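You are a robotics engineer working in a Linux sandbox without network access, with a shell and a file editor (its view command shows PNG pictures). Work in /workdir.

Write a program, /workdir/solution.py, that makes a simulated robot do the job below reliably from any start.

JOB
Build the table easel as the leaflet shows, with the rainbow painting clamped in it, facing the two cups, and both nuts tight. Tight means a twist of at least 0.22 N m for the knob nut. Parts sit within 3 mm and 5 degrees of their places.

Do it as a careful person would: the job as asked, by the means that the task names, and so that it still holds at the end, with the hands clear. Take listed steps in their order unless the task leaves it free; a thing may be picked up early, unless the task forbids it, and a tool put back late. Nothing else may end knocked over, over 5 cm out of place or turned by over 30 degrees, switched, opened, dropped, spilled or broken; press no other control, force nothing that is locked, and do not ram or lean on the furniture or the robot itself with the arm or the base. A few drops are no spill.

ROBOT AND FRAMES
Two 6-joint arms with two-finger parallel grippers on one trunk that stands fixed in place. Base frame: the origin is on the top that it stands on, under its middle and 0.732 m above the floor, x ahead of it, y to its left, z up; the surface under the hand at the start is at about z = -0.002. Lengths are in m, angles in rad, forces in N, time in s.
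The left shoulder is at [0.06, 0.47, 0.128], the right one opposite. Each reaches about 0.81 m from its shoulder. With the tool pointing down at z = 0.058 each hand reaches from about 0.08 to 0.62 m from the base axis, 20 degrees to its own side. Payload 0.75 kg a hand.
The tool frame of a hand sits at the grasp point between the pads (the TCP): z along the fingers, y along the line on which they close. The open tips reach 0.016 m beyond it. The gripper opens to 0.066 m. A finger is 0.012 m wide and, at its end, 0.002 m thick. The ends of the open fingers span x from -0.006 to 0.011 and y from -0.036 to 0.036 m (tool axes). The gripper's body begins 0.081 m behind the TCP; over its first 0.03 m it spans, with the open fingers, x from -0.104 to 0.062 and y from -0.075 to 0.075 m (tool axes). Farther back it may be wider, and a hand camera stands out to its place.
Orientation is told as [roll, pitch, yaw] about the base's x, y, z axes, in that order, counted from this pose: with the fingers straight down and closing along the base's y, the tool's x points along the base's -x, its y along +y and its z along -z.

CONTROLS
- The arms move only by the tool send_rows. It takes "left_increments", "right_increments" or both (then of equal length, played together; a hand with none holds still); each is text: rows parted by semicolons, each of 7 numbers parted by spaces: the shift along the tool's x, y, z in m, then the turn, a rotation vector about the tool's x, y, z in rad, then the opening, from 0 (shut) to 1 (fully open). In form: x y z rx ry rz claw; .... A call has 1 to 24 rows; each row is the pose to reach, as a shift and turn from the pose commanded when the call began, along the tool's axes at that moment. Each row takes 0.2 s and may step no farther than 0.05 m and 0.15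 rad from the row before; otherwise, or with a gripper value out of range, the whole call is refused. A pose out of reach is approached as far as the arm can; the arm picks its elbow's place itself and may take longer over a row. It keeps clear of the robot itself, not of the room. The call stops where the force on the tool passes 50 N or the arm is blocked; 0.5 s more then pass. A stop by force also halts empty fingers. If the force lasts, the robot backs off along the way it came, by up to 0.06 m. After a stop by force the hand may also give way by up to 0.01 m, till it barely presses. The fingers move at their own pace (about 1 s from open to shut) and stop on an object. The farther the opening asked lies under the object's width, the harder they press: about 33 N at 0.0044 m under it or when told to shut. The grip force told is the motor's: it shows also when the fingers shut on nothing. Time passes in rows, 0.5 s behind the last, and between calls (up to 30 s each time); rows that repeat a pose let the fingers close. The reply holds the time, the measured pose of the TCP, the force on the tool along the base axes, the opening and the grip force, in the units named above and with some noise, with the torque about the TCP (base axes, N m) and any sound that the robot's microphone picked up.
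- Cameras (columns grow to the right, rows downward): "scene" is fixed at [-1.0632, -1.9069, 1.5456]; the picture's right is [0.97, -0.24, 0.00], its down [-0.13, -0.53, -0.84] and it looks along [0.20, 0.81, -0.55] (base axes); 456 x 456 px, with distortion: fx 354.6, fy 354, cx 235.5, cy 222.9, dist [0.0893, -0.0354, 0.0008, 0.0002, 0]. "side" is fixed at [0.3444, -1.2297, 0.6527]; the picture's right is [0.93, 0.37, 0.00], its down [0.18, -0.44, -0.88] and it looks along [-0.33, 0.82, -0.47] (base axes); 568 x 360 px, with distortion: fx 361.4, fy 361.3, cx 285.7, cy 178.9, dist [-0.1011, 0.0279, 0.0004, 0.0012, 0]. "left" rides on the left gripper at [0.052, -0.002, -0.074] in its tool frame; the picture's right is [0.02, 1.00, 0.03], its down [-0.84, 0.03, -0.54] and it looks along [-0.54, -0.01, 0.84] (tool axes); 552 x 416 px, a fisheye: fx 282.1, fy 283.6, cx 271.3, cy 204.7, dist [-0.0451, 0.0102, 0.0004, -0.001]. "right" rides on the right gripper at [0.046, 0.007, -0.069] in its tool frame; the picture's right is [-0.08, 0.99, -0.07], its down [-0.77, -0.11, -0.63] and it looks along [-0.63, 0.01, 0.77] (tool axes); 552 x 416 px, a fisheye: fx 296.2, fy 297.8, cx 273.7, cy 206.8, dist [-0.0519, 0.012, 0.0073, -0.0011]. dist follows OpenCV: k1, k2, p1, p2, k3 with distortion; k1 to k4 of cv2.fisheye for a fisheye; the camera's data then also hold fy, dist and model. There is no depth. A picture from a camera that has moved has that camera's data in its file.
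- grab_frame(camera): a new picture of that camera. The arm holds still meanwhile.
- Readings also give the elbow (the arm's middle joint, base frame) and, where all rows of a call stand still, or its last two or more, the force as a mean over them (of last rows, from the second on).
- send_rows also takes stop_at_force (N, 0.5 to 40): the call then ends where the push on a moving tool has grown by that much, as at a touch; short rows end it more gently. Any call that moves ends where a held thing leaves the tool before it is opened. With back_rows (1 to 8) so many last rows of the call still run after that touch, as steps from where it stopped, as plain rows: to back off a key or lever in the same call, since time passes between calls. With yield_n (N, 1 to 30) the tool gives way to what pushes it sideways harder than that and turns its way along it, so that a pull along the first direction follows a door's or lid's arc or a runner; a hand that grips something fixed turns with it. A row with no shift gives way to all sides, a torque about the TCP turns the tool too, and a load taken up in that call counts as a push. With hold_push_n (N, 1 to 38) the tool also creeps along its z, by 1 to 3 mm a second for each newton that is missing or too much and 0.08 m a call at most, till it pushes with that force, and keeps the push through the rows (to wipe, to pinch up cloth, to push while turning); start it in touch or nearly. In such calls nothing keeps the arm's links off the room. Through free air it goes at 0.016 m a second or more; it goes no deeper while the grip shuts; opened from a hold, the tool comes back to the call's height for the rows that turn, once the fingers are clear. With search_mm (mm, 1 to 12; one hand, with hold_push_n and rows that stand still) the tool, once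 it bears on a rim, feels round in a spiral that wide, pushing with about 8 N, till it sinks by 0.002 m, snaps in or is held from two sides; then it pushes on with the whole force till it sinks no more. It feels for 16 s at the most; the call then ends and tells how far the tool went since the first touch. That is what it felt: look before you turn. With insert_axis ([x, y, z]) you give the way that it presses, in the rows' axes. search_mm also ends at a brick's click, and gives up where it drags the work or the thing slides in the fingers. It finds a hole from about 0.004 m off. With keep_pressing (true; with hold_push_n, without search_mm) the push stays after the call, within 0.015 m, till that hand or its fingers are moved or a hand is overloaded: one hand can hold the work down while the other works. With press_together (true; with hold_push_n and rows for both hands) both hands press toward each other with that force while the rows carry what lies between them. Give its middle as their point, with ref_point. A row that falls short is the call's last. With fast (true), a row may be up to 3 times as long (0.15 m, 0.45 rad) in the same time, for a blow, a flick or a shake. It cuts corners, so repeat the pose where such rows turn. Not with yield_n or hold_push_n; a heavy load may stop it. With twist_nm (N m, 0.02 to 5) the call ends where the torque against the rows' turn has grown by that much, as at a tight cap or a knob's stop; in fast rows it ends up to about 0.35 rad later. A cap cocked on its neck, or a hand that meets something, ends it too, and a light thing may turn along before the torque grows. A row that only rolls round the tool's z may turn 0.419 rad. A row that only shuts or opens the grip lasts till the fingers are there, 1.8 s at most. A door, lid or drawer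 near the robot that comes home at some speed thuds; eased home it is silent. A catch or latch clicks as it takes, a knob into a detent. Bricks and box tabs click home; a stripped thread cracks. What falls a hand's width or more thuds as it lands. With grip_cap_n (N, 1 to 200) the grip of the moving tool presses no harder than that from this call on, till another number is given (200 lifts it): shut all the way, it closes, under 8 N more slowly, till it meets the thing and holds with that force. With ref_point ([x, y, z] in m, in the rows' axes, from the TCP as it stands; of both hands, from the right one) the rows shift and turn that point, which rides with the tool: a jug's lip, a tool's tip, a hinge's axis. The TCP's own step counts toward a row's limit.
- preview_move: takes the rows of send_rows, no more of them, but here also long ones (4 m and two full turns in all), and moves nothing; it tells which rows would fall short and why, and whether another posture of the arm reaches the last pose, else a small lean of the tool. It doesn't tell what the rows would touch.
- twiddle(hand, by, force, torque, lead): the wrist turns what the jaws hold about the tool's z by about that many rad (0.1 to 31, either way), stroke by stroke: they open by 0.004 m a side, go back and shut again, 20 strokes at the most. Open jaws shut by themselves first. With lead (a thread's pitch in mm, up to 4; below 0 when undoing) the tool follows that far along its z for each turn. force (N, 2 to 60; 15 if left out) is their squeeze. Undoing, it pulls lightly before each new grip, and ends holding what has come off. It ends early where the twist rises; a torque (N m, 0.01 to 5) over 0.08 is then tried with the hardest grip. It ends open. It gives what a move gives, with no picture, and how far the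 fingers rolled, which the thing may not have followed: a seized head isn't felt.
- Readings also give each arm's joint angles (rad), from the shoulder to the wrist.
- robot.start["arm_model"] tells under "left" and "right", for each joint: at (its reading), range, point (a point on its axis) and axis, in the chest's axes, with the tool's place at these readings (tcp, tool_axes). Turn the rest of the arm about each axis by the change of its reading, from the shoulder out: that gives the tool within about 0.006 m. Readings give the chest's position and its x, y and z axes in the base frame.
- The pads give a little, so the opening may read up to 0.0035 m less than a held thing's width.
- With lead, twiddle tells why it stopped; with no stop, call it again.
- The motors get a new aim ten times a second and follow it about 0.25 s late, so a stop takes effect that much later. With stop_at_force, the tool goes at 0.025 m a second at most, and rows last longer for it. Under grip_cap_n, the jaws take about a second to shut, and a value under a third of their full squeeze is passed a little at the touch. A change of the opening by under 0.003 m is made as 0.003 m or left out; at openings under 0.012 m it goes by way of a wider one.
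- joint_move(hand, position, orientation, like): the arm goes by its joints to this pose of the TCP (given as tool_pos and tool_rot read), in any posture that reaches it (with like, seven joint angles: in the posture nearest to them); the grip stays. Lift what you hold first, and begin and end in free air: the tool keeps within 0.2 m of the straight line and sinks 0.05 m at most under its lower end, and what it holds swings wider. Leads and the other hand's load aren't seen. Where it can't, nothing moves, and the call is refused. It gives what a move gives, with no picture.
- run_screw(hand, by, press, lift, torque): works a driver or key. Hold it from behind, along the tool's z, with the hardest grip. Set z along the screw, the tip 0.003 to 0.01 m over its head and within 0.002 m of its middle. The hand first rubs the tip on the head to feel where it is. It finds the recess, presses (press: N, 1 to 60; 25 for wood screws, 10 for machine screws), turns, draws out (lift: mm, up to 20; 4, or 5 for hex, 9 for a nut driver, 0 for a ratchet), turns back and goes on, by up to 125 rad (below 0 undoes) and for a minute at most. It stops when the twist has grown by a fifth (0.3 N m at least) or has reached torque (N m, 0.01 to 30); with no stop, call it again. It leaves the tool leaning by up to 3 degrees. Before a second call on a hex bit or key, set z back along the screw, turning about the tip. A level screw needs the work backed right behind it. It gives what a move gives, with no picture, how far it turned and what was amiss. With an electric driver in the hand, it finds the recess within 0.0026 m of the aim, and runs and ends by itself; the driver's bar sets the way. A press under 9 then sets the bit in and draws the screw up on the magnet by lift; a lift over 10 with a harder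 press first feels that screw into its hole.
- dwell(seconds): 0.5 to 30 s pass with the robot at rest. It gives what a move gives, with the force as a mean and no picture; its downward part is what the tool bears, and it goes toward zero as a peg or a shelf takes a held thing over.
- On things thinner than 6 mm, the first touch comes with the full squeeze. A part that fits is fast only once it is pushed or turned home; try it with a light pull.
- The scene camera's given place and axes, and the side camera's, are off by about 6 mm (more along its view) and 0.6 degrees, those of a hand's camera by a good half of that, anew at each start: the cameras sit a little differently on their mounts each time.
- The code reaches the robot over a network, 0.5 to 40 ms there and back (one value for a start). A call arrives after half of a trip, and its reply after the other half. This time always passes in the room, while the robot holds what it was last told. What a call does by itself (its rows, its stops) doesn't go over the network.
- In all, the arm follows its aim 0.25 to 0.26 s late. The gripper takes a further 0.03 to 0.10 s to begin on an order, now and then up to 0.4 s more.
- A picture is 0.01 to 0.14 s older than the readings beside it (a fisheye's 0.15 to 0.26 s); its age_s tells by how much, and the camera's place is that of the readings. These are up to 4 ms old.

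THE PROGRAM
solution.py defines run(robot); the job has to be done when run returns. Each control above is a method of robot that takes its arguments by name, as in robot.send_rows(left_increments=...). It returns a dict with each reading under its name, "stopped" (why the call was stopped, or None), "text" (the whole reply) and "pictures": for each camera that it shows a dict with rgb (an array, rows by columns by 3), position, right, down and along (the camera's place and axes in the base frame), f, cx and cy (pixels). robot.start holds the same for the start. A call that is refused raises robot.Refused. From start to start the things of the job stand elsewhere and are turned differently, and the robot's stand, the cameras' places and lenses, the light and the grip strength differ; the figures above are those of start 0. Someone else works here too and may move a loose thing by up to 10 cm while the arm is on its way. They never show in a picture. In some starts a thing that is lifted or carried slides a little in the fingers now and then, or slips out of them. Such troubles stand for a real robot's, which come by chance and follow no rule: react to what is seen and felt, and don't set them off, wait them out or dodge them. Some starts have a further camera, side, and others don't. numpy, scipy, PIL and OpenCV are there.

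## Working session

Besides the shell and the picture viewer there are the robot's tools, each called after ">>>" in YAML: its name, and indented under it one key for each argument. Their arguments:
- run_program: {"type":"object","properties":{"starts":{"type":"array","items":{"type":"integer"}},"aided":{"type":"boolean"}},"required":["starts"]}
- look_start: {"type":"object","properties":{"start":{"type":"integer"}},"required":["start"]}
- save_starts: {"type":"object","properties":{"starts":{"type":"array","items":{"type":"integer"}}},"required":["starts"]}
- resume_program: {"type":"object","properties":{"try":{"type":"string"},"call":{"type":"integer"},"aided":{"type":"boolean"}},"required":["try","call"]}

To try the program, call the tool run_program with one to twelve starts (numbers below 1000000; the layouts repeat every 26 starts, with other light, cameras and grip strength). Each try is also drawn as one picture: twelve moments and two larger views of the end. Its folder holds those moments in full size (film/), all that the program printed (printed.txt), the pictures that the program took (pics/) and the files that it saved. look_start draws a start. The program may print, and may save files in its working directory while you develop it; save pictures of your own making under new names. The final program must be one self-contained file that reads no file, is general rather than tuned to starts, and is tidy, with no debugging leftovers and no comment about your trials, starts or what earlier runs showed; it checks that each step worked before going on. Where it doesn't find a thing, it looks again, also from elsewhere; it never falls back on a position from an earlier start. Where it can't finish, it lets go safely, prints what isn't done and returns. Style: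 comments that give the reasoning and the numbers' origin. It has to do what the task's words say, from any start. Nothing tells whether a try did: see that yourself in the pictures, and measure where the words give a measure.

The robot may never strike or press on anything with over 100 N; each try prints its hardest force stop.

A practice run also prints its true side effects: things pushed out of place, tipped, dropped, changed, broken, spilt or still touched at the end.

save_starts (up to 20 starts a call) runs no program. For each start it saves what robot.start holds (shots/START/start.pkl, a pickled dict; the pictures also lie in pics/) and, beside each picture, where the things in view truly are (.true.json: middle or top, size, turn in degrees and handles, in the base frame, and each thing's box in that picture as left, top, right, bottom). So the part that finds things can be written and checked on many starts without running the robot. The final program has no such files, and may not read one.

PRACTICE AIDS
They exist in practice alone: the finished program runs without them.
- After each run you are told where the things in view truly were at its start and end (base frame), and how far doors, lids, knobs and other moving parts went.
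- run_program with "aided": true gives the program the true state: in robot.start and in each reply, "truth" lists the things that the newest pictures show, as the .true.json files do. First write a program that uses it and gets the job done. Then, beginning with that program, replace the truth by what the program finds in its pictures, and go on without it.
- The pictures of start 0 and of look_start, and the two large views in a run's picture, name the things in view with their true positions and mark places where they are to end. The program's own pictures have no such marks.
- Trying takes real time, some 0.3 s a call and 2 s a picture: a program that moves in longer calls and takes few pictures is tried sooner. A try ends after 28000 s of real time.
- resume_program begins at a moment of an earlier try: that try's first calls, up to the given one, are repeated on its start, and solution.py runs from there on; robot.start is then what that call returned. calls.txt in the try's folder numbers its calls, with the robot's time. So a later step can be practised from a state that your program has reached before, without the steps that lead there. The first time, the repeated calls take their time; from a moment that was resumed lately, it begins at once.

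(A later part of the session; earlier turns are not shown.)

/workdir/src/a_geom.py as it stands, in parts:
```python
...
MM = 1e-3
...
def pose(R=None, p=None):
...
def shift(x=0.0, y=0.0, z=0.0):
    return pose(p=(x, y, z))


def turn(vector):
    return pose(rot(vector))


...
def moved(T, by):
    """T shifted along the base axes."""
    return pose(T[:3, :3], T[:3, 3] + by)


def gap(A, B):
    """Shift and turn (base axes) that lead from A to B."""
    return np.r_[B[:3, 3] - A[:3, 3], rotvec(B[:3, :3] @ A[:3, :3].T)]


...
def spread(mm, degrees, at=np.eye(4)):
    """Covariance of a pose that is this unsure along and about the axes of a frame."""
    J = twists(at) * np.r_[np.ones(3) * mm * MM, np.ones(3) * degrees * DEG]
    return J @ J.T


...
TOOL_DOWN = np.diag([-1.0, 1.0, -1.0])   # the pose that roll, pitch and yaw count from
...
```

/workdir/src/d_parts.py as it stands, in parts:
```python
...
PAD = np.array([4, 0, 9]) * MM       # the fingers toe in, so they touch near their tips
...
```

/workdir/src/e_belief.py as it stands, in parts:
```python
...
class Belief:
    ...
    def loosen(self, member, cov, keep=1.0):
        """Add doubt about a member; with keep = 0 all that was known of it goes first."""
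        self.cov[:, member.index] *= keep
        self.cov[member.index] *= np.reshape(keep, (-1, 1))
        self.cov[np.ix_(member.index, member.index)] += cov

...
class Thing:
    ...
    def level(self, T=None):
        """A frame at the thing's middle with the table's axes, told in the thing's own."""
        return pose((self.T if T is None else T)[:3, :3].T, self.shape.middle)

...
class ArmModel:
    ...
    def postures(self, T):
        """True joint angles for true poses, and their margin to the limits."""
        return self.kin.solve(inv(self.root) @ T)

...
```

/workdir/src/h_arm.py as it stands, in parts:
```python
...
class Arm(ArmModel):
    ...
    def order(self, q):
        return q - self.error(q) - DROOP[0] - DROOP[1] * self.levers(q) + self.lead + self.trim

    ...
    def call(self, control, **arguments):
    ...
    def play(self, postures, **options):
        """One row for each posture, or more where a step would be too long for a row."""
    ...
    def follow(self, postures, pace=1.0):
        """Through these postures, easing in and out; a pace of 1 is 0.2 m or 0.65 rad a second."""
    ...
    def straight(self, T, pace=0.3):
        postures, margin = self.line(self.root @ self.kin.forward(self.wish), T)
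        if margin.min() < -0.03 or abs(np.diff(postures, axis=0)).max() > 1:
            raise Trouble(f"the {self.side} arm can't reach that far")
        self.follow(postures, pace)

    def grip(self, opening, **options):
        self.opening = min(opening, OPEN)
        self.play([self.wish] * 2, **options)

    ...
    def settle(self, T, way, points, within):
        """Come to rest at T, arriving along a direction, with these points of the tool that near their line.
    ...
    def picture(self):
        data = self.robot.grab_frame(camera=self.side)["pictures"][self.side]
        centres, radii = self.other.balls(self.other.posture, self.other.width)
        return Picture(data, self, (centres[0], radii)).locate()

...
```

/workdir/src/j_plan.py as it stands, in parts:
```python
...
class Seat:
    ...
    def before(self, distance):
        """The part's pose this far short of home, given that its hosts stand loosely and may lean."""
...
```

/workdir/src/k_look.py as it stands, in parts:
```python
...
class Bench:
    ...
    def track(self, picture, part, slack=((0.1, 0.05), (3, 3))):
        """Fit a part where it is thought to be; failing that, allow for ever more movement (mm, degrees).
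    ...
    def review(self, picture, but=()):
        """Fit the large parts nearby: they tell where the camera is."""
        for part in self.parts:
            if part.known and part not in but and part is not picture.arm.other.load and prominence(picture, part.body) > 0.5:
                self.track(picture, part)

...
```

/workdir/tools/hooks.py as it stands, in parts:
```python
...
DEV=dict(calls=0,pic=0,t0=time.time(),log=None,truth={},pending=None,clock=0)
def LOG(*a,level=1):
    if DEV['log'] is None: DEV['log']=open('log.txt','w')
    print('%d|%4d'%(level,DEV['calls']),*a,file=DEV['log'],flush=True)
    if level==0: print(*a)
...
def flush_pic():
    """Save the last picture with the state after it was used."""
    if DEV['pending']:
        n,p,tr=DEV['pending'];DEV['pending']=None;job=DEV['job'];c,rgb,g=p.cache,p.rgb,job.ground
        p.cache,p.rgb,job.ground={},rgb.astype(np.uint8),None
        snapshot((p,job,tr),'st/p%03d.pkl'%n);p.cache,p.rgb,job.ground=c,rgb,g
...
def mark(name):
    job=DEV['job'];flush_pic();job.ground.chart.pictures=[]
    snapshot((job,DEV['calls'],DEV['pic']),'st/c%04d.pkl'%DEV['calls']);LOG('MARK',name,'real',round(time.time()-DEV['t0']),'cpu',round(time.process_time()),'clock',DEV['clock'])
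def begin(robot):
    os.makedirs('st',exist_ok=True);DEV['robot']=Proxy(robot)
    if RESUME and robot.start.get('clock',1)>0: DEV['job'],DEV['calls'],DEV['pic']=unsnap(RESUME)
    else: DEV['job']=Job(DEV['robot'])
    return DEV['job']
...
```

View /workdir/tmp/a.png

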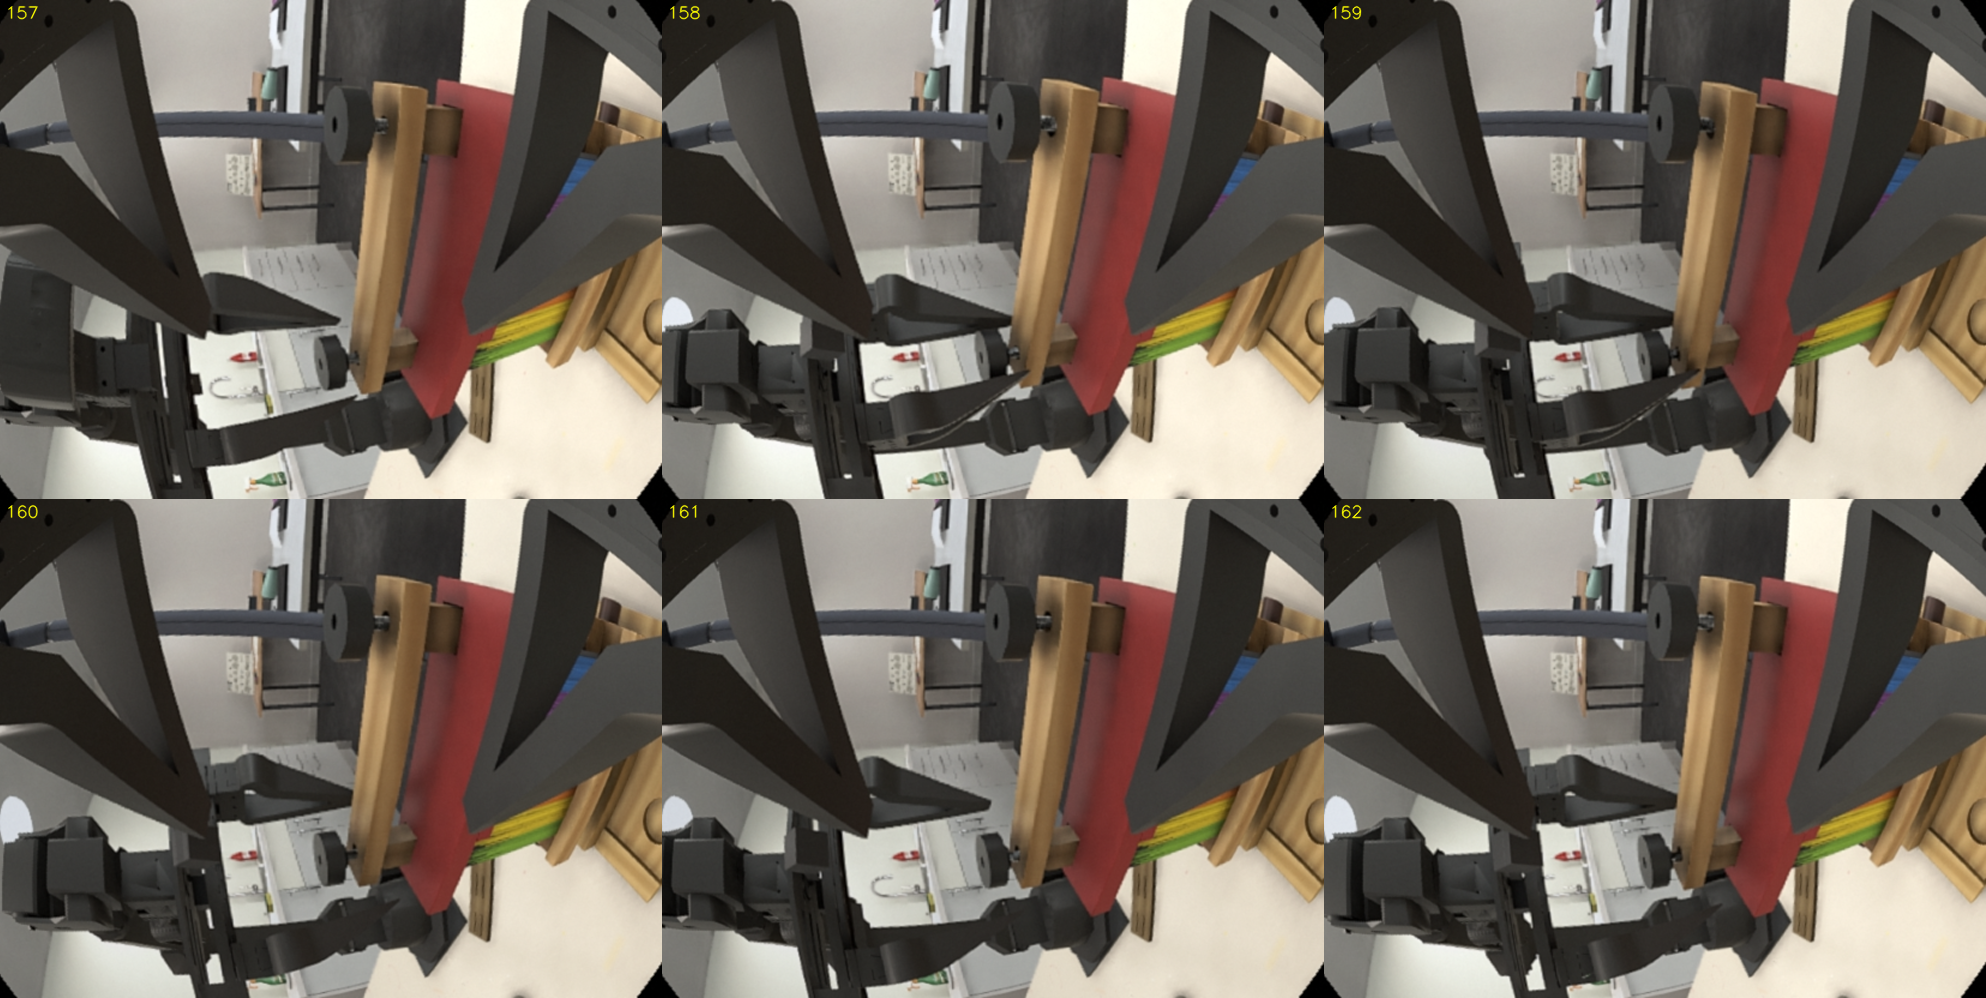

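```bash
cd /workdir && cat > exp/j4.py <<'E'
def run(robot):
    job=begin(robot)
    try:
        arm=job.arms[1];T0=arm.T
        def look(pic=True):
            if pic: arm.other.picture()
            r=DEV['reply']
            LOG([(t['centre'],t['yaw']) for t in DEV['truth'] if t['name'] in('knob nut','easel base')][::2] if pic else '','tool',gap(T0,arm.T)[:3]*1e3,'roll',arm.q[5],'lag',round(arm.order(arm.wish)[5]-arm.q[5],3),arm.width,r['right_grasp_force'],r['right_torque'],r['right_contact_force'])
        def roll(to,step=.4,**o):
            q=arm.wish.copy();n=1+int(abs(to-q[5])/step);aims=[]
            base=arm.aim
            for i in range(n): aims.append(base@turn(Z*(to-q[5])*(i+1)/n))
            q[5]=to;arm.wish=q
            rows=arm.rows(np.array(aims),arm.opening);arm.aim=aims[-1]
            return arm.call('send_rows',**rows,**o)
        for stroke in range(4):
            roll(-2.7);look(False)
            arm.grip(0,grip_cap_n=8);look(False)
            for to in (-1.8,-.9,0,.9,1.8,2.7):
                roll(to,.2,twist_nm=.15);look(to==2.7)
            arm.grip(.04)
        mark('x')
    except Exception: LOG(traceback.format_exc()[-300:],level=0);look();mark('stop')
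    flush_pic()
E
tools/res 024 1023 exp/j4.py
```

```text
2183 lines
```

>>> resume_program:
  try: "024_start9"
  call: 1023
  aided: true

```text
start 9: the program ran to its end; ended at 1691 s after 40 calls; force stops 0; side effects: the hand isn't clear of ea post1; picture: runs/025_start9/film.png
truly, at the start (base frame, m): easel base middle [0.289, 0.021, 0.012], turned 108.0 degrees; upright middle [0.324, 0.325, 0.019], turned -36.0 degrees; upright middle [0.359, 0.308, 0.019], turned 49.0 degrees; ledge peg middle [0.197, -0.338, 0.009], turned -135.0 degrees; ledge peg middle [0.153, -0.273, 0.009], turned -31.0 degrees; foot rail middle [0.245, 0.292, 0.001], turned -88.0 degrees; ledge middle [0.305, -0.208, 0.01], turned -84.0 degrees; rainbow painting middle [0.446, 0.331, 0.053], turned 97.0 degrees; clamp bar middle [0.455, -0.233, 0.007], turned -99.0 degrees; head rail middle [0.485, -0.417, -0.001], turned -42.0 degrees; steel cup middle [0.339, -0.351, 0.009], turned -36.0 degrees; steel cup middle [0.322, -0.551, 0.009], turned -60.0 degrees; knob nut middle [0.059, 0.313, 0.0], turned -24.0 degrees; knob nut middle [0.08, 0.213, 0.0], turned 28.0 degrees; leaflet middle [0.615, -0.01, 0.132], turned -85.0 degrees; top block middle [0.333, -0.614, 0.003], turned -74.0 degrees
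truly, at the end (base frame, m): easel base middle [0.253, 0.007, 0.012], turned 94.0 degrees; upright middle [0.229, 0.069, 0.128], turned -86.0 degrees; upright middle [0.238, -0.057, 0.128], turned -86.0 degrees; ledge peg middle [0.238, -0.073, 0.069], turned 2.0 degrees; ledge peg middle [0.227, 0.084, 0.069], turned 1.0 degrees; foot rail middle [0.232, 0.006, 0.038], turned 94.0 degrees; ledge middle [0.246, 0.007, 0.093], turned 94.0 degrees; rainbow painting middle [0.254, 0.007, 0.143], turned 94.0 degrees; clamp bar middle [0.247, 0.007, 0.197], turned 94.0 degrees; head rail middle [0.234, 0.006, 0.235], turned -85.0 degrees; steel cup middle [0.339, -0.351, 0.009], turned -36.0 degrees; steel cup middle [0.322, -0.551, 0.009], turned -60.0 degrees; knob nut middle [0.23, 0.069, 0.255], turned 133.0 degrees; knob nut middle [0.239, -0.058, 0.252], turned 59.0 degrees; peg board middle [0.15, -0.274, -0.002], turned 125.0 degrees; leaflet middle [0.615, -0.01, 0.132], turned -85.0 degrees
```

```bash
cd /workdir && grep -v PIC runs/025_start9/log.txt | cut -c1-300
```

```text
1|1024  tool [0.34 0.29 0.  ] roll -2.735 lag -0.009 0.0441 0.0 [-0.09, 0.02, -0.1] [2.6, 7.6, 3.1]
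1|1025  tool [ 0.94 -0.12 -0.29] roll -2.744 lag -0.0 0.0306 4.8 [-0.12, -0.02, -0.03] [3.4, 8.6, 4.8]
1|1026  tool [ 1.31 -0.72 -0.29] roll -1.857 lag 0.013 0.0306 5.0 [-0.18, 0.15, 0.11] [3.5, 6.9, 1.7]
1|1027  tool [ 0.78 -1.89  0.38] roll -0.958 lag 0.014 0.0306 5.1 [-0.15, 0.16, 0.1] [2.5, 6.5, 2.0]
1|1028  tool [ 0.26 -2.1   0.38] roll -0.056 lag 0.012 0.0308 5.6 [0.0, 0.12, 0.13] [0.7, 1.2, 0.3]
1|1029  tool [ 0.94 -1.53  0.38] roll 0.846 lag 0.01 0.0308 5.6 [-0.17, 0.08, 0.09] [3.3, 7.8, 1.8]
1|1030  tool [ 0.43 -1.74  0.38] roll 1.744 lag 0.012 0.0308 5.5 [-0.08, 0.15, 0.09] [3.1, 7.2, 0.9]
1|1032 [([0.253, 0.007, 0.012], 94.0), ([0.239, -0.058, 0.254], -97.0)] tool [ 0.18 -2.28  0.39] roll 2.644 lag 0.012 0.0308 5.3 [0.05, 0.05, 0.12] [-1.1, 0.1, 0.4]
1|1034  tool [ 0.84 -0.79  1.84] roll -2.731 lag -0.013 0.0397 0.1 [-0.07, 0.01, -0.08] [2.7, 7.0, 2.5]
1|1035  tool [ 1.03 -1.31  1.84] roll -2.74 lag -0.004 0.031 8.8 [-0.17, -0.08, -0.09] [2.0, 6.0, 2.5]
1|1036  tool [ 0.41 -1.75  1.26] roll -1.857 lag 0.013 0.031 8.6 [-0.02, 0.08, 0.1] [1.5, 2.2, -0.9]
1|1037  tool [ 0.26 -2.11  1.13] roll -0.956 lag 0.012 0.031 8.5 [-0.11, 0.2, 0.13] [0.4, 1.0, 0.1]
1|1038  tool [-0.87 -1.96  0.83] roll -0.058 lag 0.014 0.031 8.1 [0.16, 0.14, 0.12] [-1.1, -2.1, -0.3]
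1|1039  tool [-0.45 -1.49  0.83] roll 0.848 lag 0.008 0.031 8.2 [-0.13, 0.12, 0.12] [1.6, 3.8, 0.5]
1|1040  tool [-0.72 -1.61  1.7 ] roll 1.744 lag 0.012 0.031 8.6 [-0.18, 0.17, 0.11] [1.1, 3.7, 0.8]
1|1042 [([0.253, 0.007, 0.012], 94.0), ([0.238, -0.058, 0.254], -45.0)] tool [-0.48 -1.07  1.7 ] roll 2.646 lag 0.01 0.031 8.6 [-0.11, 0.19, 0.14] [3.1, 5.0, 1.0]
1|1044  tool [-0.61 -1.83  2.28] roll -2.728 lag -0.016 0.0399 0.0 [0.01, 0.05, -0.06] [0.3, -0.6, -1.2]
1|1045  tool [ 0.38 -1.83  2.29] roll -2.742 lag -0.002 0.0308 8.8 [-0.09, 0.14, 0.04] [0.6, 2.8, 0.5]
1|1046  tool [ 0.57 -2.35  2.29] roll -1.855 lag 0.011 0.0308 8.5 [0.1, -0.12, 0.03] [-1.4, -3.0, 0.0]
1|1047  tool [ 0.28 -2.06  1.71] roll -0.956 lag 0.012 0.0308 8.0 [0.13, 0.04, 0.1] [0.3, -2.2, -0.2]
1|1048  tool [-0.48 -1.07  1.7 ] roll -0.054 lag 0.01 0.0308 8.4 [-0.12, 0.17, 0.11] [2.7, 6.7, 2.9]
1|1049  tool [-0.89 -1.98  1.7 ] roll 0.846 lag 0.01 0.0308 8.2 [0.0, 0.06, 0.14] [-0.4, -1.4, -0.1]
1|1050  tool [-0.71 -2.06  1.7 ] roll 1.752 lag 0.004 0.0308 8.8 [-0.02, 0.08, 0.13] [-1.7, -2.3, 0.9]
1|1052 [([0.253, 0.007, 0.012], 94.0), ([0.238, -0.058, 0.253], 7.0)] tool [-0.72 -1.61  1.7 ] roll 2.646 lag 0.01 0.0308 9.2 [-0.18, 0.23, 0.12] [1.6, 3.1, 0.0]
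1|1054  tool [-0.46 -1.48  3.16] roll -2.728 lag -0.016 0.0397 0.0 [-0.06, 0.04, -0.07] [-0.2, -0.6, 0.2]
1|1055  tool [-0.46 -1.48  3.16] roll -2.742 lag -0.002 0.0302 7.4 [0.05, -0.09, -0.12] [-1.3, -3.1, -0.1]
1|1056  tool [ 0.34 -1.59  2.29] roll -1.855 lag 0.011 0.0304 7.9 [-0.32, 0.08, 0.12] [4.2, 8.1, 7.3]
1|1057  tool [-0.72 -2.07  3.18] roll -0.96 lag 0.016 0.0302 7.6 [-0.1, -0.03, 0.12] [1.6, -0.8, -0.4]
1|1058  tool [-0.9  -1.99  3.18] roll -0.052 lag 0.008 0.0302 7.9 [0.05, 0.18, 0.1] [-0.6, -0.5, -0.3]
1|1059  tool [-0.9  -1.99  3.18] roll 0.845 lag 0.011 0.0302 7.4 [0.29, 0.07, 0.13] [-2.2, -4.5, 0.5]
1|1060  tool [-1.06 -2.36  3.18] roll 1.747 lag 0.009 0.0302 8.0 [0.22, 0.04, 0.12] [-3.6, -8.5, -3.2]
1|1062 [([0.253, 0.007, 0.012], 94.0), ([0.237, -0.057, 0.252], 59.0)] tool [-0.64 -1.4   3.77] roll 2.644 lag 0.012 0.0302 6.9 [-0.03, 0.21, 0.1] [-0.1, -0.7, -0.4]
1|1063 MARK x real 112 cpu 1 clock 1691.1
```

```bash
cd /workdir && cat > exp/j4.py <<'E'
def run(robot):
    job=begin(robot)
    try:
        arm=job.arms[1];T0=arm.T
        def look(pic=True):
            if pic: arm.other.picture()
            r=DEV['reply']
            LOG([(t['centre'],t['yaw']) for t in DEV['truth'] if t['name'] in('knob nut','easel base')][::2] if pic else '','tool',gap(T0,arm.T)[:3]*1e3,'roll',arm.q[5],'lag',round(arm.order(arm.wish)[5]-arm.q[5],3),arm.width,r['right_grasp_force'],r['right_torque'],r['right_contact_force'])
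        def roll(to,step=.4,down=0,**o):
            q=arm.wish.copy();n=1+int(abs(to-q[5])/step);aims=[]
            base=arm.aim
            for i in range(n): aims.append(base@turn(Z*(to-q[5])*(i+1)/n)@shift(z=down*(i+1)/n))
            q[5]=to;arm.wish=q
            rows=arm.rows(np.array(aims),arm.opening);arm.aim=aims[-1]
            return arm.call('send_rows',**rows,**o)
        def grip(w,**o):
            arm.opening=w;arm.call('send_rows',**arm.rows(np.array([arm.aim]*2),w),**o)
        try:
            for stroke in range(7):
                roll(-2.7,down=.006 if stroke==0 else .001)
                grip(0,grip_cap_n=6)
                for to in (-.9,.9,2.7):
                    roll(to,.2,twist_nm=.15);look(to==2.7)
                grip(.04);mark('s')
        except Trouble as e: LOG(e);look();mark('stop')
        for i in range(3):
            roll(arm.wish[5]+.03);look()
        grip(0,grip_cap_n=200);look()
        for i in range(14):
            roll(arm.wish[5]+.02);look()
    except Exception: LOG(traceback.format_exc()[-300:],level=0);look();mark('stop')
    flush_pic()
E
tools/res 025 1063 exp/j4.py
```

```text
2191 lines
```

>>> resume_program:
  try: "025_start9"
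  call: 1063
  aided: true

```text
start 9: the program ran to its end; ended at 1821 s after 85 calls; force stops 0; side effects: the hand isn't clear of ea head; picture: runs/026_start9/film.png
truly, at the start (base frame, m): easel base middle [0.289, 0.021, 0.012], turned 108.0 degrees; upright middle [0.324, 0.325, 0.019], turned -36.0 degrees; upright middle [0.359, 0.308, 0.019], turned 49.0 degrees; ledge peg middle [0.197, -0.338, 0.009], turned -135.0 degrees; ledge peg middle [0.153, -0.273, 0.009], turned -31.0 degrees; foot rail middle [0.245, 0.292, 0.001], turned -88.0 degrees; ledge middle [0.305, -0.208, 0.01], turned -84.0 degrees; rainbow painting middle [0.446, 0.331, 0.053], turned 97.0 degrees; clamp bar middle [0.455, -0.233, 0.007], turned -99.0 degrees; head rail middle [0.485, -0.417, -0.001], turned -42.0 degrees; steel cup middle [0.339, -0.351, 0.009], turned -36.0 degrees; steel cup middle [0.322, -0.551, 0.009], turned -60.0 degrees; knob nut middle [0.059, 0.313, 0.0], turned -24.0 degrees; knob nut middle [0.08, 0.213, 0.0], turned 28.0 degrees; leaflet middle [0.615, -0.01, 0.132], turned -85.0 degrees; top block middle [0.333, -0.614, 0.003], turned -74.0 degrees
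truly, at the end (base frame, m): easel base middle [0.284, -0.05, 0.012], turned 82.0 degrees; upright middle [0.273, 0.016, 0.128], turned -98.0 degrees; upright middle [0.256, -0.109, 0.128], turned -98.0 degrees; ledge peg middle [0.253, -0.128, 0.069], turned -11.0 degrees; foot rail middle [0.263, -0.047, 0.038], turned 82.0 degrees; ledge middle [0.277, -0.048, 0.093], turned 82.0 degrees; rainbow painting middle [0.285, -0.05, 0.142], turned 83.0 degrees; clamp bar middle [0.279, -0.047, 0.196], turned 83.0 degrees; head rail middle [0.267, -0.045, 0.235], turned -98.0 degrees; steel cup middle [0.339, -0.351, 0.009], turned -36.0 degrees; steel cup middle [0.322, -0.551, 0.009], turned -60.0 degrees; knob nut middle [0.274, 0.017, 0.255], turned 121.0 degrees; knob nut middle [0.258, -0.108, 0.249], turned -31.0 degrees; peg board middle [0.15, -0.274, -0.002], turned 125.0 degrees; leaflet middle [0.615, -0.01, 0.132], turned -85.0 degrees; clamp rest middle [0.464, -0.213, -0.001], turned -85.0 degrees
```

```bash
cd /workdir && grep -v PIC runs/026_start9/log.txt | cut -c1-300; cat runs/026_start9/printed.txt | tail -5
```

```text
1|1066  tool [ 0.63 -0.4  -8.11] roll -0.953 lag 0.009 0.0291 4.5 [0.0, 0.02, 0.09] [0.3, 0.6, -0.5]
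1|1067  tool [ 0.15  0.25 -8.11] roll 0.843 lag 0.013 0.0289 4.4 [-0.17, 0.04, 0.13] [3.7, 8.4, 5.3]
1|1069 [([0.253, 0.007, 0.012], 94.0), ([0.238, -0.059, 0.251], 113.0)] tool [-0.03  0.33 -8.11] roll 2.644 lag 0.012 0.0289 4.3 [-0.11, 0.19, 0.13] [1.7, 3.7, 1.1]
1|1070 MARK s real 128 cpu 1 clock 1707.5
1|1073  tool [-0.73  0.49 -8.41] roll -0.956 lag 0.012 0.0291 6.5 [0.11, 0.06, 0.18] [0.4, 3.4, -1.2]
1|1074  tool [-0.91  0.57 -8.41] roll 0.848 lag 0.008 0.0289 5.3 [-0.26, 0.04, 0.14] [3.0, 7.3, 5.9]
1|1076 [([0.253, 0.007, 0.012], 94.0), ([0.237, -0.06, 0.25], 158.0)] tool [-1.02  1.28 -8.4 ] roll 2.648 lag 0.008 0.0289 5.4 [-0.06, 0.17, 0.15] [1.6, 3.2, 0.5]
1|1077 MARK s real 169 cpu 1 clock 1723.2
1|1080  tool [ 6.73 -3.36 -7.87] roll -0.955 lag 0.011 0.0 25.0 [0.04, 0.01, 0.1] [3.1, 0.3, -0.4]
1|1081  tool [ 8.69 -4.92 -6.38] roll 0.845 lag 0.011 0.0 25.9 [-0.03, 0.12, 0.13] [3.0, -1.1, 1.4]
1|1083 [([0.249, -0.002, 0.012], 88.0), ([0.222, -0.061, 0.25], -151.0)] tool [ 5.55 -2.81 -6.53] roll 2.649 lag 0.007 0.0 25.6 [0.11, 0.0, 0.13] [0.7, -2.7, -0.6]
1|1084 MARK s real 207 cpu 1 clock 1739.2
1|1087  tool [ 0.23 -2.72 -5.92] roll -0.949 lag 0.005 0.0 18.9 [0.11, -0.02, 0.11] [-3.4, -8.8, -5.0]
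1|1088  tool [ 0.55 -1.04 -6.19] roll 0.85 lag 0.006 0.0 18.2 [-0.02, -0.07, 0.11] [2.0, 2.5, 2.2]
1|1090 [([0.261, -0.035, 0.012], 71.0), ([0.223, -0.088, 0.25], 109.0)] tool [ 0.21 -1.32 -6.2 ] roll 2.644 lag 0.012 0.0 19.1 [0.09, -0.03, 0.08] [-1.1, -5.7, -3.3]
1|1091 MARK s real 223 cpu 1 clock 1755.4
1|1094  tool [-0.4  -1.94 -7.97] roll -0.951 lag 0.007 0.0 0.0 [0.07, -0.03, 0.09] [-1.5, -3.2, -2.3]
1|1095  tool [-1.1  -2.06 -7.97] roll 0.846 lag 0.01 0.0 0.1 [-0.04, 0.0, 0.09] [-1.9, -2.5, -1.9]
1|1097 [([0.26, -0.036, 0.012], 72.0), ([0.223, -0.091, 0.249], -41.0)] tool [-0.99 -1.82 -7.39] roll 2.648 lag 0.008 0.0 0.0 [0.03, -0.05, 0.05] [-3.6, -8.6, -5.4]
1|1098 MARK s real 241 cpu 1 clock 1772.7
1|1101  tool [-0.51 -1.24 -8.85] roll -0.951 lag 0.007 0.0 25.4 [-0.06, 0.02, 0.1] [-0.1, -1.1, -1.2]
1|1102  tool [-0.06 -1.   -8.84] roll 0.843 lag 0.013 0.0 26.1 [-0.03, -0.04, 0.06] [-0.2, 1.8, 0.4]
1|1104 [([0.282, -0.052, 0.012], 83.0), ([0.256, -0.11, 0.249], -30.0)] tool [-0.06 -1.   -8.84] roll 2.644 lag 0.012 0.0 25.8 [-0.02, 0.01, 0.1] [0.4, 0.5, 1.4]
1|1105 MARK s real 261 cpu 1 clock 1789.3
1|1108  tool [ -1.39  -1.03 -10.91] roll -0.955 lag 0.011 0.0 23.9 [0.06, -0.05, 0.06] [-4.2, -5.8, -4.8]
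1|1109  tool [ -0.3   -0.77 -10.31] roll 0.846 lag 0.01 0.0 24.2 [-0.03, 0.07, 0.09] [-1.3, -2.6, -2.5]
1|1111 [([0.284, -0.05, 0.012], 82.0), ([0.258, -0.108, 0.249], -31.0)] tool [ -0.16  -0.48 -10.89] roll 2.646 lag 0.01 0.0 23.9 [0.1, 0.01, 0.1] [-1.1, -2.7, -2.7]
1|1112 MARK s real 281 cpu 1 clock 1806.1
1|1114 [([0.284, -0.05, 0.012], 82.0), ([0.26, -0.107, 0.249], -31.0)] tool [ -5.45   1.17 -10.9 ] roll 2.677 lag 0.009 0.0395 0.0 [-0.17, -0.06, 0.08] [-1.5, 1.9, 3.7]
1|1116 [([0.284, -0.05, 0.012], 82.0), ([0.26, -0.107, 0.249], -31.0)] tool [ -5.73   1.81 -10.46] roll 2.705 lag 0.011 0.0395 0.0 [-0.08, 0.07, 0.1] [1.2, 7.8, 7.1]
1|1118 [([0.284, -0.05, 0.012], 82.0), ([0.26, -0.108, 0.249], -31.0)] tool [ -6.48   1.04 -10.46] roll 2.731 lag 0.015 0.0397 0.0 [0.07, -0.06, 0.11] [-3.0, -2.8, -0.9]
1|1120 [([0.284, -0.05, 0.012], 82.0), ([0.258, -0.108, 0.249], -31.0)] tool [ -1.04  -0.23 -10.45] roll 2.738 lag 0.008 0.0 25.8 [-0.05, 0.11, 0.11] [1.6, 3.1, 1.6]
1|1122 [([0.284, -0.05, 0.012], 82.0), ([0.258, -0.108, 0.249], -31.0)] tool [ -1.62  -1.06 -10.46] roll 2.756 lag 0.01 0.0 25.7 [0.09, -0.05, 0.09] [-1.7, -5.2, -3.9]
1|1124 [([0.284, -0.05, 0.012], 82.0), ([0.258, -0.108, 0.249], -31.0)] tool [ -1.62  -1.06 -10.46] roll 2.78 lag 0.006 0.0 26.1 [-0.08, -0.07, 0.08] [-3.5, -4.3, -3.7]
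1|1126 [([0.284, -0.05, 0.012], 82.0), ([0.258, -0.108, 0.249], -31.0)] tool [ -1.2   -0.59 -10.45] roll 2.798 lag 0.008 0.0 25.9 [-0.05, 0.09, 0.06] [1.3, 1.7, 0.9]
1|1128 [([0.284, -0.05, 0.012], 82.0), ([0.258, -0.108, 0.249], -31.0)] tool [ -1.74  -0.36 -10.45] roll 2.815 lag 0.011 0.0 25.8 [-0.11, 0.0, 0.1] [-0.2, -0.5, 0.5]
1|1130 [([0.284, -0.05, 0.012], 82.0), ([0.258, -0.108, 0.249], -31.0)] tool [ -1.25  -1.66 -10.46] roll 2.836 lag 0.01 0.0 26.1 [0.08, 0.0, 0.13] [-3.0, -7.2, -4.7]
1|1132 [([0.284, -0.05, 0.012], 82.0), ([0.258, -0.108, 0.249], -31.0)] tool [-1.81 -1.47 -9.29] roll 2.855 lag 0.011 0.0 25.8 [0.01, 0.04, 0.1] [-3.0, -6.0, -3.8]
1|1134 [([0.284, -0.05, 0.012], 82.0), ([0.258, -0.108, 0.249], -31.0)] tool [-0.75 -1.28 -9.28] roll 2.875 lag 0.011 0.0 25.2 [-0.08, 0.02, 0.06] [-1.5, -3.2, -0.6]
1|1136 [([0.284, -0.05, 0.012], 82.0), ([0.258, -0.108, 0.249], -31.0)] tool [-0.   -0.09 -9.26] roll 2.894 lag 0.012 0.0 26.0 [0.0, -0.01, 0.08] [1.5, 1.7, 1.5]
1|1138 [([0.284, -0.05, 0.012], 82.0), ([0.258, -0.108, 0.249], -31.0)] tool [-0.75 -1.28 -9.28] roll 2.915 lag 0.011 0.0 25.3 [0.08, -0.07, 0.09] [-2.4, -6.5, -4.0]
1|1140 [([0.284, -0.05, 0.012], 82.0), ([0.258, -0.108, 0.249], -31.0)] tool [-0.24 -0.63 -9.27] roll 2.936 lag 0.01 0.0 25.8 [0.06, -0.04, 0.08] [-1.4, -2.7, -1.5]
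1|1142 [([0.284, -0.05, 0.012], 82.0), ([0.258, -0.108, 0.249], -31.0)] tool [ 0.36 -0.25 -9.26] roll 2.957 lag 0.009 0.0 25.5 [-0.03, 0.06, 0.05] [1.5, 1.9, 1.8]
1|1144 [([0.284, -0.05, 0.012], 82.0), ([0.258, -0.108, 0.249], -31.0)] tool [-0.57 -1.36 -9.28] roll 2.974 lag 0.012 0.0 26.2 [0.07, -0.05, 0.07] [-3.2, -6.2, -2.5]
1|1146 [([0.284, -0.05, 0.012], 82.0), ([0.258, -0.108, 0.249], -31.0)] tool [-0.42 -0.56 -9.27] roll 2.997 lag 0.009 0.0 26.6 [-0.06, -0.06, 0.08] [-2.0, -1.9, -1.3]
1|1148 [([0.284, -0.05, 0.012], 82.0), ([0.258, -0.108, 0.249], -31.0)] tool [-0.05 -1.16 -9.27] roll 3.016 lag 0.01 0.0 25.7 [0.09, 0.0, 0.1] [0.0, -3.9, -3.3]
```

```bash
cd /workdir && export OMP_NUM_THREADS=1 OPENBLAS_NUM_THREADS=1 && ls runs/026_start9/st | head -14 | tr '\n' ' '; python3 tools/off.py 026 162,163,164 "f=3,cols=3,raw=True,crop=(150,220,370,380)"
```

```text
c1070.pkl c1077.pkl c1084.pkl c1091.pkl c1098.pkl c1105.pkl c1112.pkl p162.pkl p163.pkl p164.pkl p165.pkl p166.pkl p167.pkl p168.pkl 
```

View /workdir/tmp/a.png

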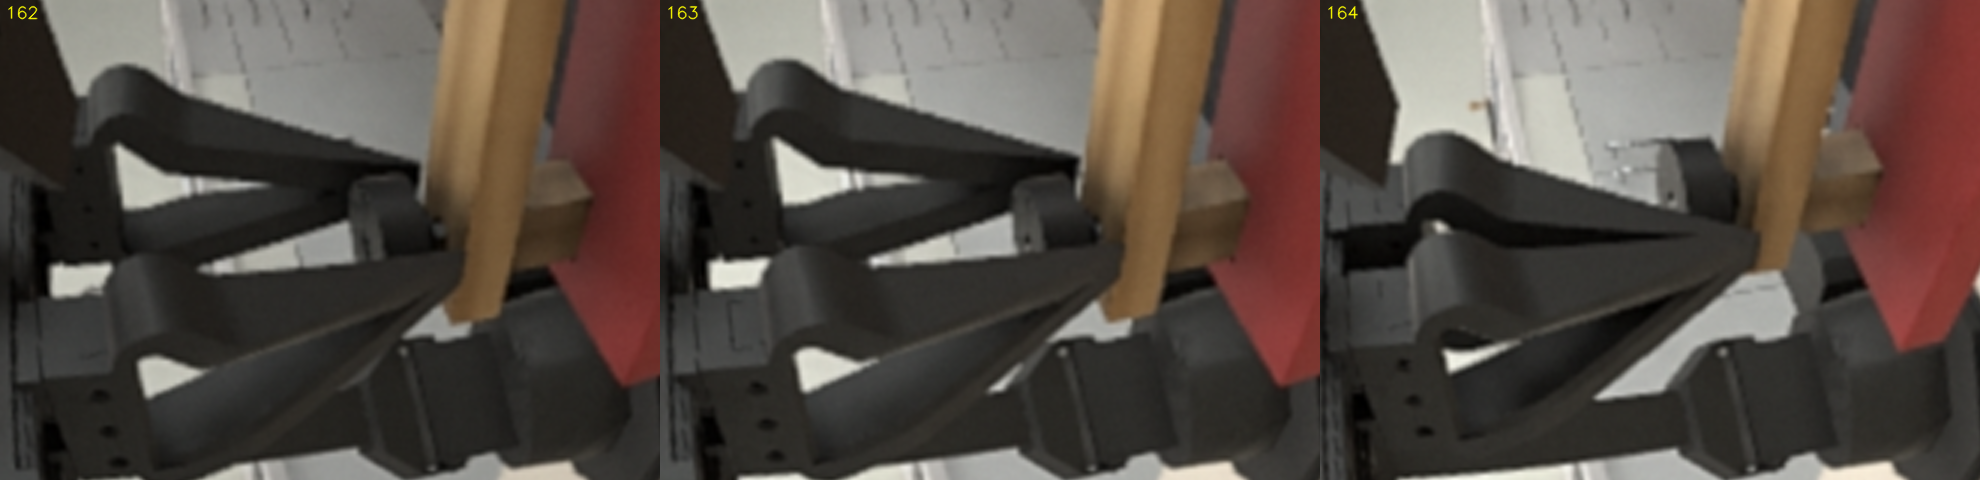

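```bash
cd /workdir && cat > exp/j4.py <<'E'
def run(robot):
    job=begin(robot)
    try:
        arm=job.arms[1];seat=job.steps[7][0];nut=seat.part
        def look(pic=True):
            if pic:
                p=arm.other.picture();job.review(p,but=[nut]);job.track(p,nut)
            r=DEV['reply']
            LOG([(t['centre'],t['yaw']) for t in DEV['truth'] if t['name'] in('knob nut','easel base')][::2] if pic else '','nut',gap(seat.before(0),nut.T)[:3]*1e3,'tool',gap(nut.T,arm.T)[:3]*1e3,'roll',arm.q[5],'lag',round(arm.order(arm.wish)[5]-arm.q[5],3),arm.width,r['right_grasp_force'],r['right_torque'][2])
        def tool(roll,up=0):
            T=pose(TOOL_DOWN,nut.T[:3,3]+(13*MM+up)*Z);q=arm.postures(T)[0]
            return T@turn((roll-q[5])*Z)
        def roll(by,step,**o):
            arm.play(arm.wish+np.outer(np.linspace(0,by,2+int(by/step))[1:],np.eye(6)[5]),**o)
        try:
            for stroke in range(7):
                look()
                arm.straight(moved(arm.T,15*MM*Z));arm.follow([arm.postures(tool(-2.7,15*MM))[0]],1.1)
                arm.settle(tool(-2.7),-Z,[PAD],1*MM)
                arm.grip(0,grip_cap_n=6);look();mark('s')
                for to in range(3):
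                    roll(1.8,.14,twist_nm=.15);look(False)
                job.belief.loosen(nut,spread((0,0,1),0,nut.level()))
                arm.grip(.046)
        except Trouble as e: LOG(e);look();mark('stop')
        for i in range(3):
            roll(.03,.1);look()
        arm.grip(0,grip_cap_n=200);look();mark('hard')
        for i in range(14):
            roll(.02,.1);look()
    except Exception: LOG(traceback.format_exc()[-300:],level=0);look();mark('stop')
    flush_pic()
E
tools/res 025 1063 exp/j4.py
```

```text
2191 lines
```

>>> resume_program:
  try: "025_start9"
  call: 1063
  aided: true

```text
start 9: the program crashed; ended at 1692 s after 2 calls; force stops 0; side effects: the hand isn't clear of ea post1; picture: runs/027_start9/film.png
truly, at the start (base frame, m): easel base middle [0.289, 0.021, 0.012], turned 108.0 degrees; upright middle [0.324, 0.325, 0.019], turned -36.0 degrees; upright middle [0.359, 0.308, 0.019], turned 49.0 degrees; ledge peg middle [0.197, -0.338, 0.009], turned -135.0 degrees; ledge peg middle [0.153, -0.273, 0.009], turned -31.0 degrees; foot rail middle [0.245, 0.292, 0.001], turned -88.0 degrees; ledge middle [0.305, -0.208, 0.01], turned -84.0 degrees; rainbow painting middle [0.446, 0.331, 0.053], turned 97.0 degrees; clamp bar middle [0.455, -0.233, 0.007], turned -99.0 degrees; head rail middle [0.485, -0.417, -0.001], turned -42.0 degrees; steel cup middle [0.339, -0.351, 0.009], turned -36.0 degrees; steel cup middle [0.322, -0.551, 0.009], turned -60.0 degrees; knob nut middle [0.059, 0.313, 0.0], turned -24.0 degrees; knob nut middle [0.08, 0.213, 0.0], turned 28.0 degrees; leaflet middle [0.615, -0.01, 0.132], turned -85.0 degrees; top block middle [0.333, -0.614, 0.003], turned -74.0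 degrees
truly, at the end (base frame, m): easel base middle [0.253, 0.007, 0.012], turned 94.0 degrees; upright middle [0.229, 0.069, 0.128], turned -86.0 degrees; upright middle [0.238, -0.057, 0.128], turned -86.0 degrees; ledge peg middle [0.238, -0.073, 0.069], turned 2.0 degrees; ledge peg middle [0.227, 0.084, 0.069], turned 1.0 degrees; foot rail middle [0.232, 0.006, 0.038], turned 94.0 degrees; ledge middle [0.246, 0.007, 0.093], turned 94.0 degrees; rainbow painting middle [0.254, 0.007, 0.143], turned 94.0 degrees; clamp bar middle [0.247, 0.007, 0.197], turned 94.0 degrees; head rail middle [0.234, 0.006, 0.235], turned -85.0 degrees; steel cup middle [0.339, -0.351, 0.009], turned -36.0 degrees; steel cup middle [0.322, -0.551, 0.009], turned -60.0 degrees; knob nut middle [0.23, 0.069, 0.255], turned 133.0 degrees; knob nut middle [0.239, -0.058, 0.252], turned 59.0 degrees; peg board middle [0.15, -0.274, -0.002], turned 125.0 degrees; leaflet middle [0.615, -0.01, 0.132], turned -85.0 degrees
                                                                                                                                                                                                                                   ~^^^^^^^^^^^^^^^^^^^^^
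TypeError: 'NoneType' object is not subscriptable

Traceback (most recent call last):
  File "solution.py", line 2176, in run
    look()
    ~~~~^^
  File "solution.py", line 2168, in look
    LOG([(t['centre'],t['yaw']) for t in DEV['truth'] if t['name'] in('knob nut','easel base')][::2] if pic else '','nut',gap(seat.before(0),nut.T)[:3]*1e3,'tool',gap(nut.T,arm.T)[:3]*1e3,'roll',arm.q[5],'lag',round(arm.order(arm.wish)[5]-arm.q[5],3),arm.width,r['right_grasp_force'],r['right_torque'][2])
                                                                                                                                                                                                                                                                     ~^^^^^^^^^^^^^^^^^^^^^
TypeError: 'NoneType' object is not subscriptable

During handling of the above exception, another exception occurred:

Traceback (most recent call last):
  File "solution.py", line 2190, in run
    except Exception: LOG(traceback.format_exc()[-300:],level=0);look();mark('stop')
                                                                 ~~~~^^
  File "solution.py", line 2168, in look
    LOG([(t['centre'],t['yaw']) for t in DEV['truth'] if t['name'] in('knob nut','easel base')][::2] if pic else '','nut',gap(seat.before(0),nut.T)[:3]*1e3,'tool',gap(nut.T,arm.T)[:3]*1e3,'roll',arm.q[5],'lag',round(arm.order(arm.wish)[5]-arm.q[5],3),arm.width,r['right_grasp_force'],r['right_torque'][2])
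                                                                                                                                                                                                                                                                     ~^^^^^^^^^^^^^^^^^^^^^
TypeError: 'NoneType' object is not subscriptable
```

```bash
cd /workdir && grep -v -e PIC -e '^2' runs/027_start9/log.txt | cut -c3-220; cat runs/027_start9/printed.txt | tail -5
```

```text
1064                                                                                                                                                                                                                      
peError: 'NoneType' object is not subscriptable

                                                                 ~~~~^^
  File "solution.py", line 2168, in look
    LOG([(t['centre'],t['yaw']) for t in DEV['truth'] if t['name'] in('knob nut','easel base')][::2] if pic else '','nut',gap(seat.before(0),nut.T)[:3]*1e3,'tool',gap(nut.T,arm.T)[:3]*1e3,'roll',arm.q[5],'lag',round(arm.order(arm.wish)[5]-arm.q[5],3),arm.width,r['right_grasp_force'],r['right_torque'][2])
                                                                                                                                                                                                                                                                     ~^^^^^^^^^^^^^^^^^^^^^
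TypeError: 'NoneType' object is not subscriptable
```

```bash
cd /workdir && sed -i "s/DEV\['robot'\]=Proxy(robot)/DEV['robot']=Proxy(robot);DEV['reply']=robot.start/" tools/hooks.py && tools/res 025 1063 exp/j4.py
```

```text
2191 lines
```

>>> resume_program:
  try: "025_start9"
  call: 1063
  aided: true

```text
start 9: the program ran to its end; ended at 1856 s after 91 calls; force stops 0; side effects: ea nut1 is still touched; picture: runs/028_start9/film.png
truly, at the start (base frame, m): easel base middle [0.289, 0.021, 0.012], turned 108.0 degrees; upright middle [0.324, 0.325, 0.019], turned -36.0 degrees; upright middle [0.359, 0.308, 0.019], turned 49.0 degrees; ledge peg middle [0.197, -0.338, 0.009], turned -135.0 degrees; ledge peg middle [0.153, -0.273, 0.009], turned -31.0 degrees; foot rail middle [0.245, 0.292, 0.001], turned -88.0 degrees; ledge middle [0.305, -0.208, 0.01], turned -84.0 degrees; rainbow painting middle [0.446, 0.331, 0.053], turned 97.0 degrees; clamp bar middle [0.455, -0.233, 0.007], turned -99.0 degrees; head rail middle [0.485, -0.417, -0.001], turned -42.0 degrees; steel cup middle [0.339, -0.351, 0.009], turned -36.0 degrees; steel cup middle [0.322, -0.551, 0.009], turned -60.0 degrees; knob nut middle [0.059, 0.313, 0.0], turned -24.0 degrees; knob nut middle [0.08, 0.213, 0.0], turned 28.0 degrees; leaflet middle [0.615, -0.01, 0.132], turned -85.0 degrees; top block middle [0.333, -0.614, 0.003], turned -74.0 degrees
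truly, at the end (base frame, m): easel base middle [0.253, 0.007, 0.012], turned 94.0 degrees; upright middle [0.23, 0.069, 0.128], turned -86.0 degrees; upright middle [0.237, -0.057, 0.128], turned -88.0 degrees; ledge peg middle [0.238, -0.077, 0.069], turned -1.0 degrees; ledge peg middle [0.227, 0.089, 0.069], turned -1.0 degrees; foot rail middle [0.232, 0.006, 0.038], turned 94.0 degrees; ledge middle [0.246, 0.007, 0.093], turned 93.0 degrees; rainbow painting middle [0.253, 0.007, 0.142], turned 93.0 degrees; clamp bar middle [0.247, 0.007, 0.196], turned 93.0 degrees; head rail middle [0.235, 0.007, 0.235], turned -88.0 degrees; steel cup middle [0.339, -0.351, 0.009], turned -36.0 degrees; steel cup middle [0.322, -0.551, 0.009], turned -60.0 degrees; knob nut middle [0.232, 0.07, 0.255], turned 133.0 degrees; knob nut middle [0.237, -0.057, 0.248], turned -171.0 degrees; peg board middle [0.15, -0.274, -0.002], turned 125.0 degrees; leaflet middle [0.615, -0.01, 0.132], turned -85.0 degrees
```

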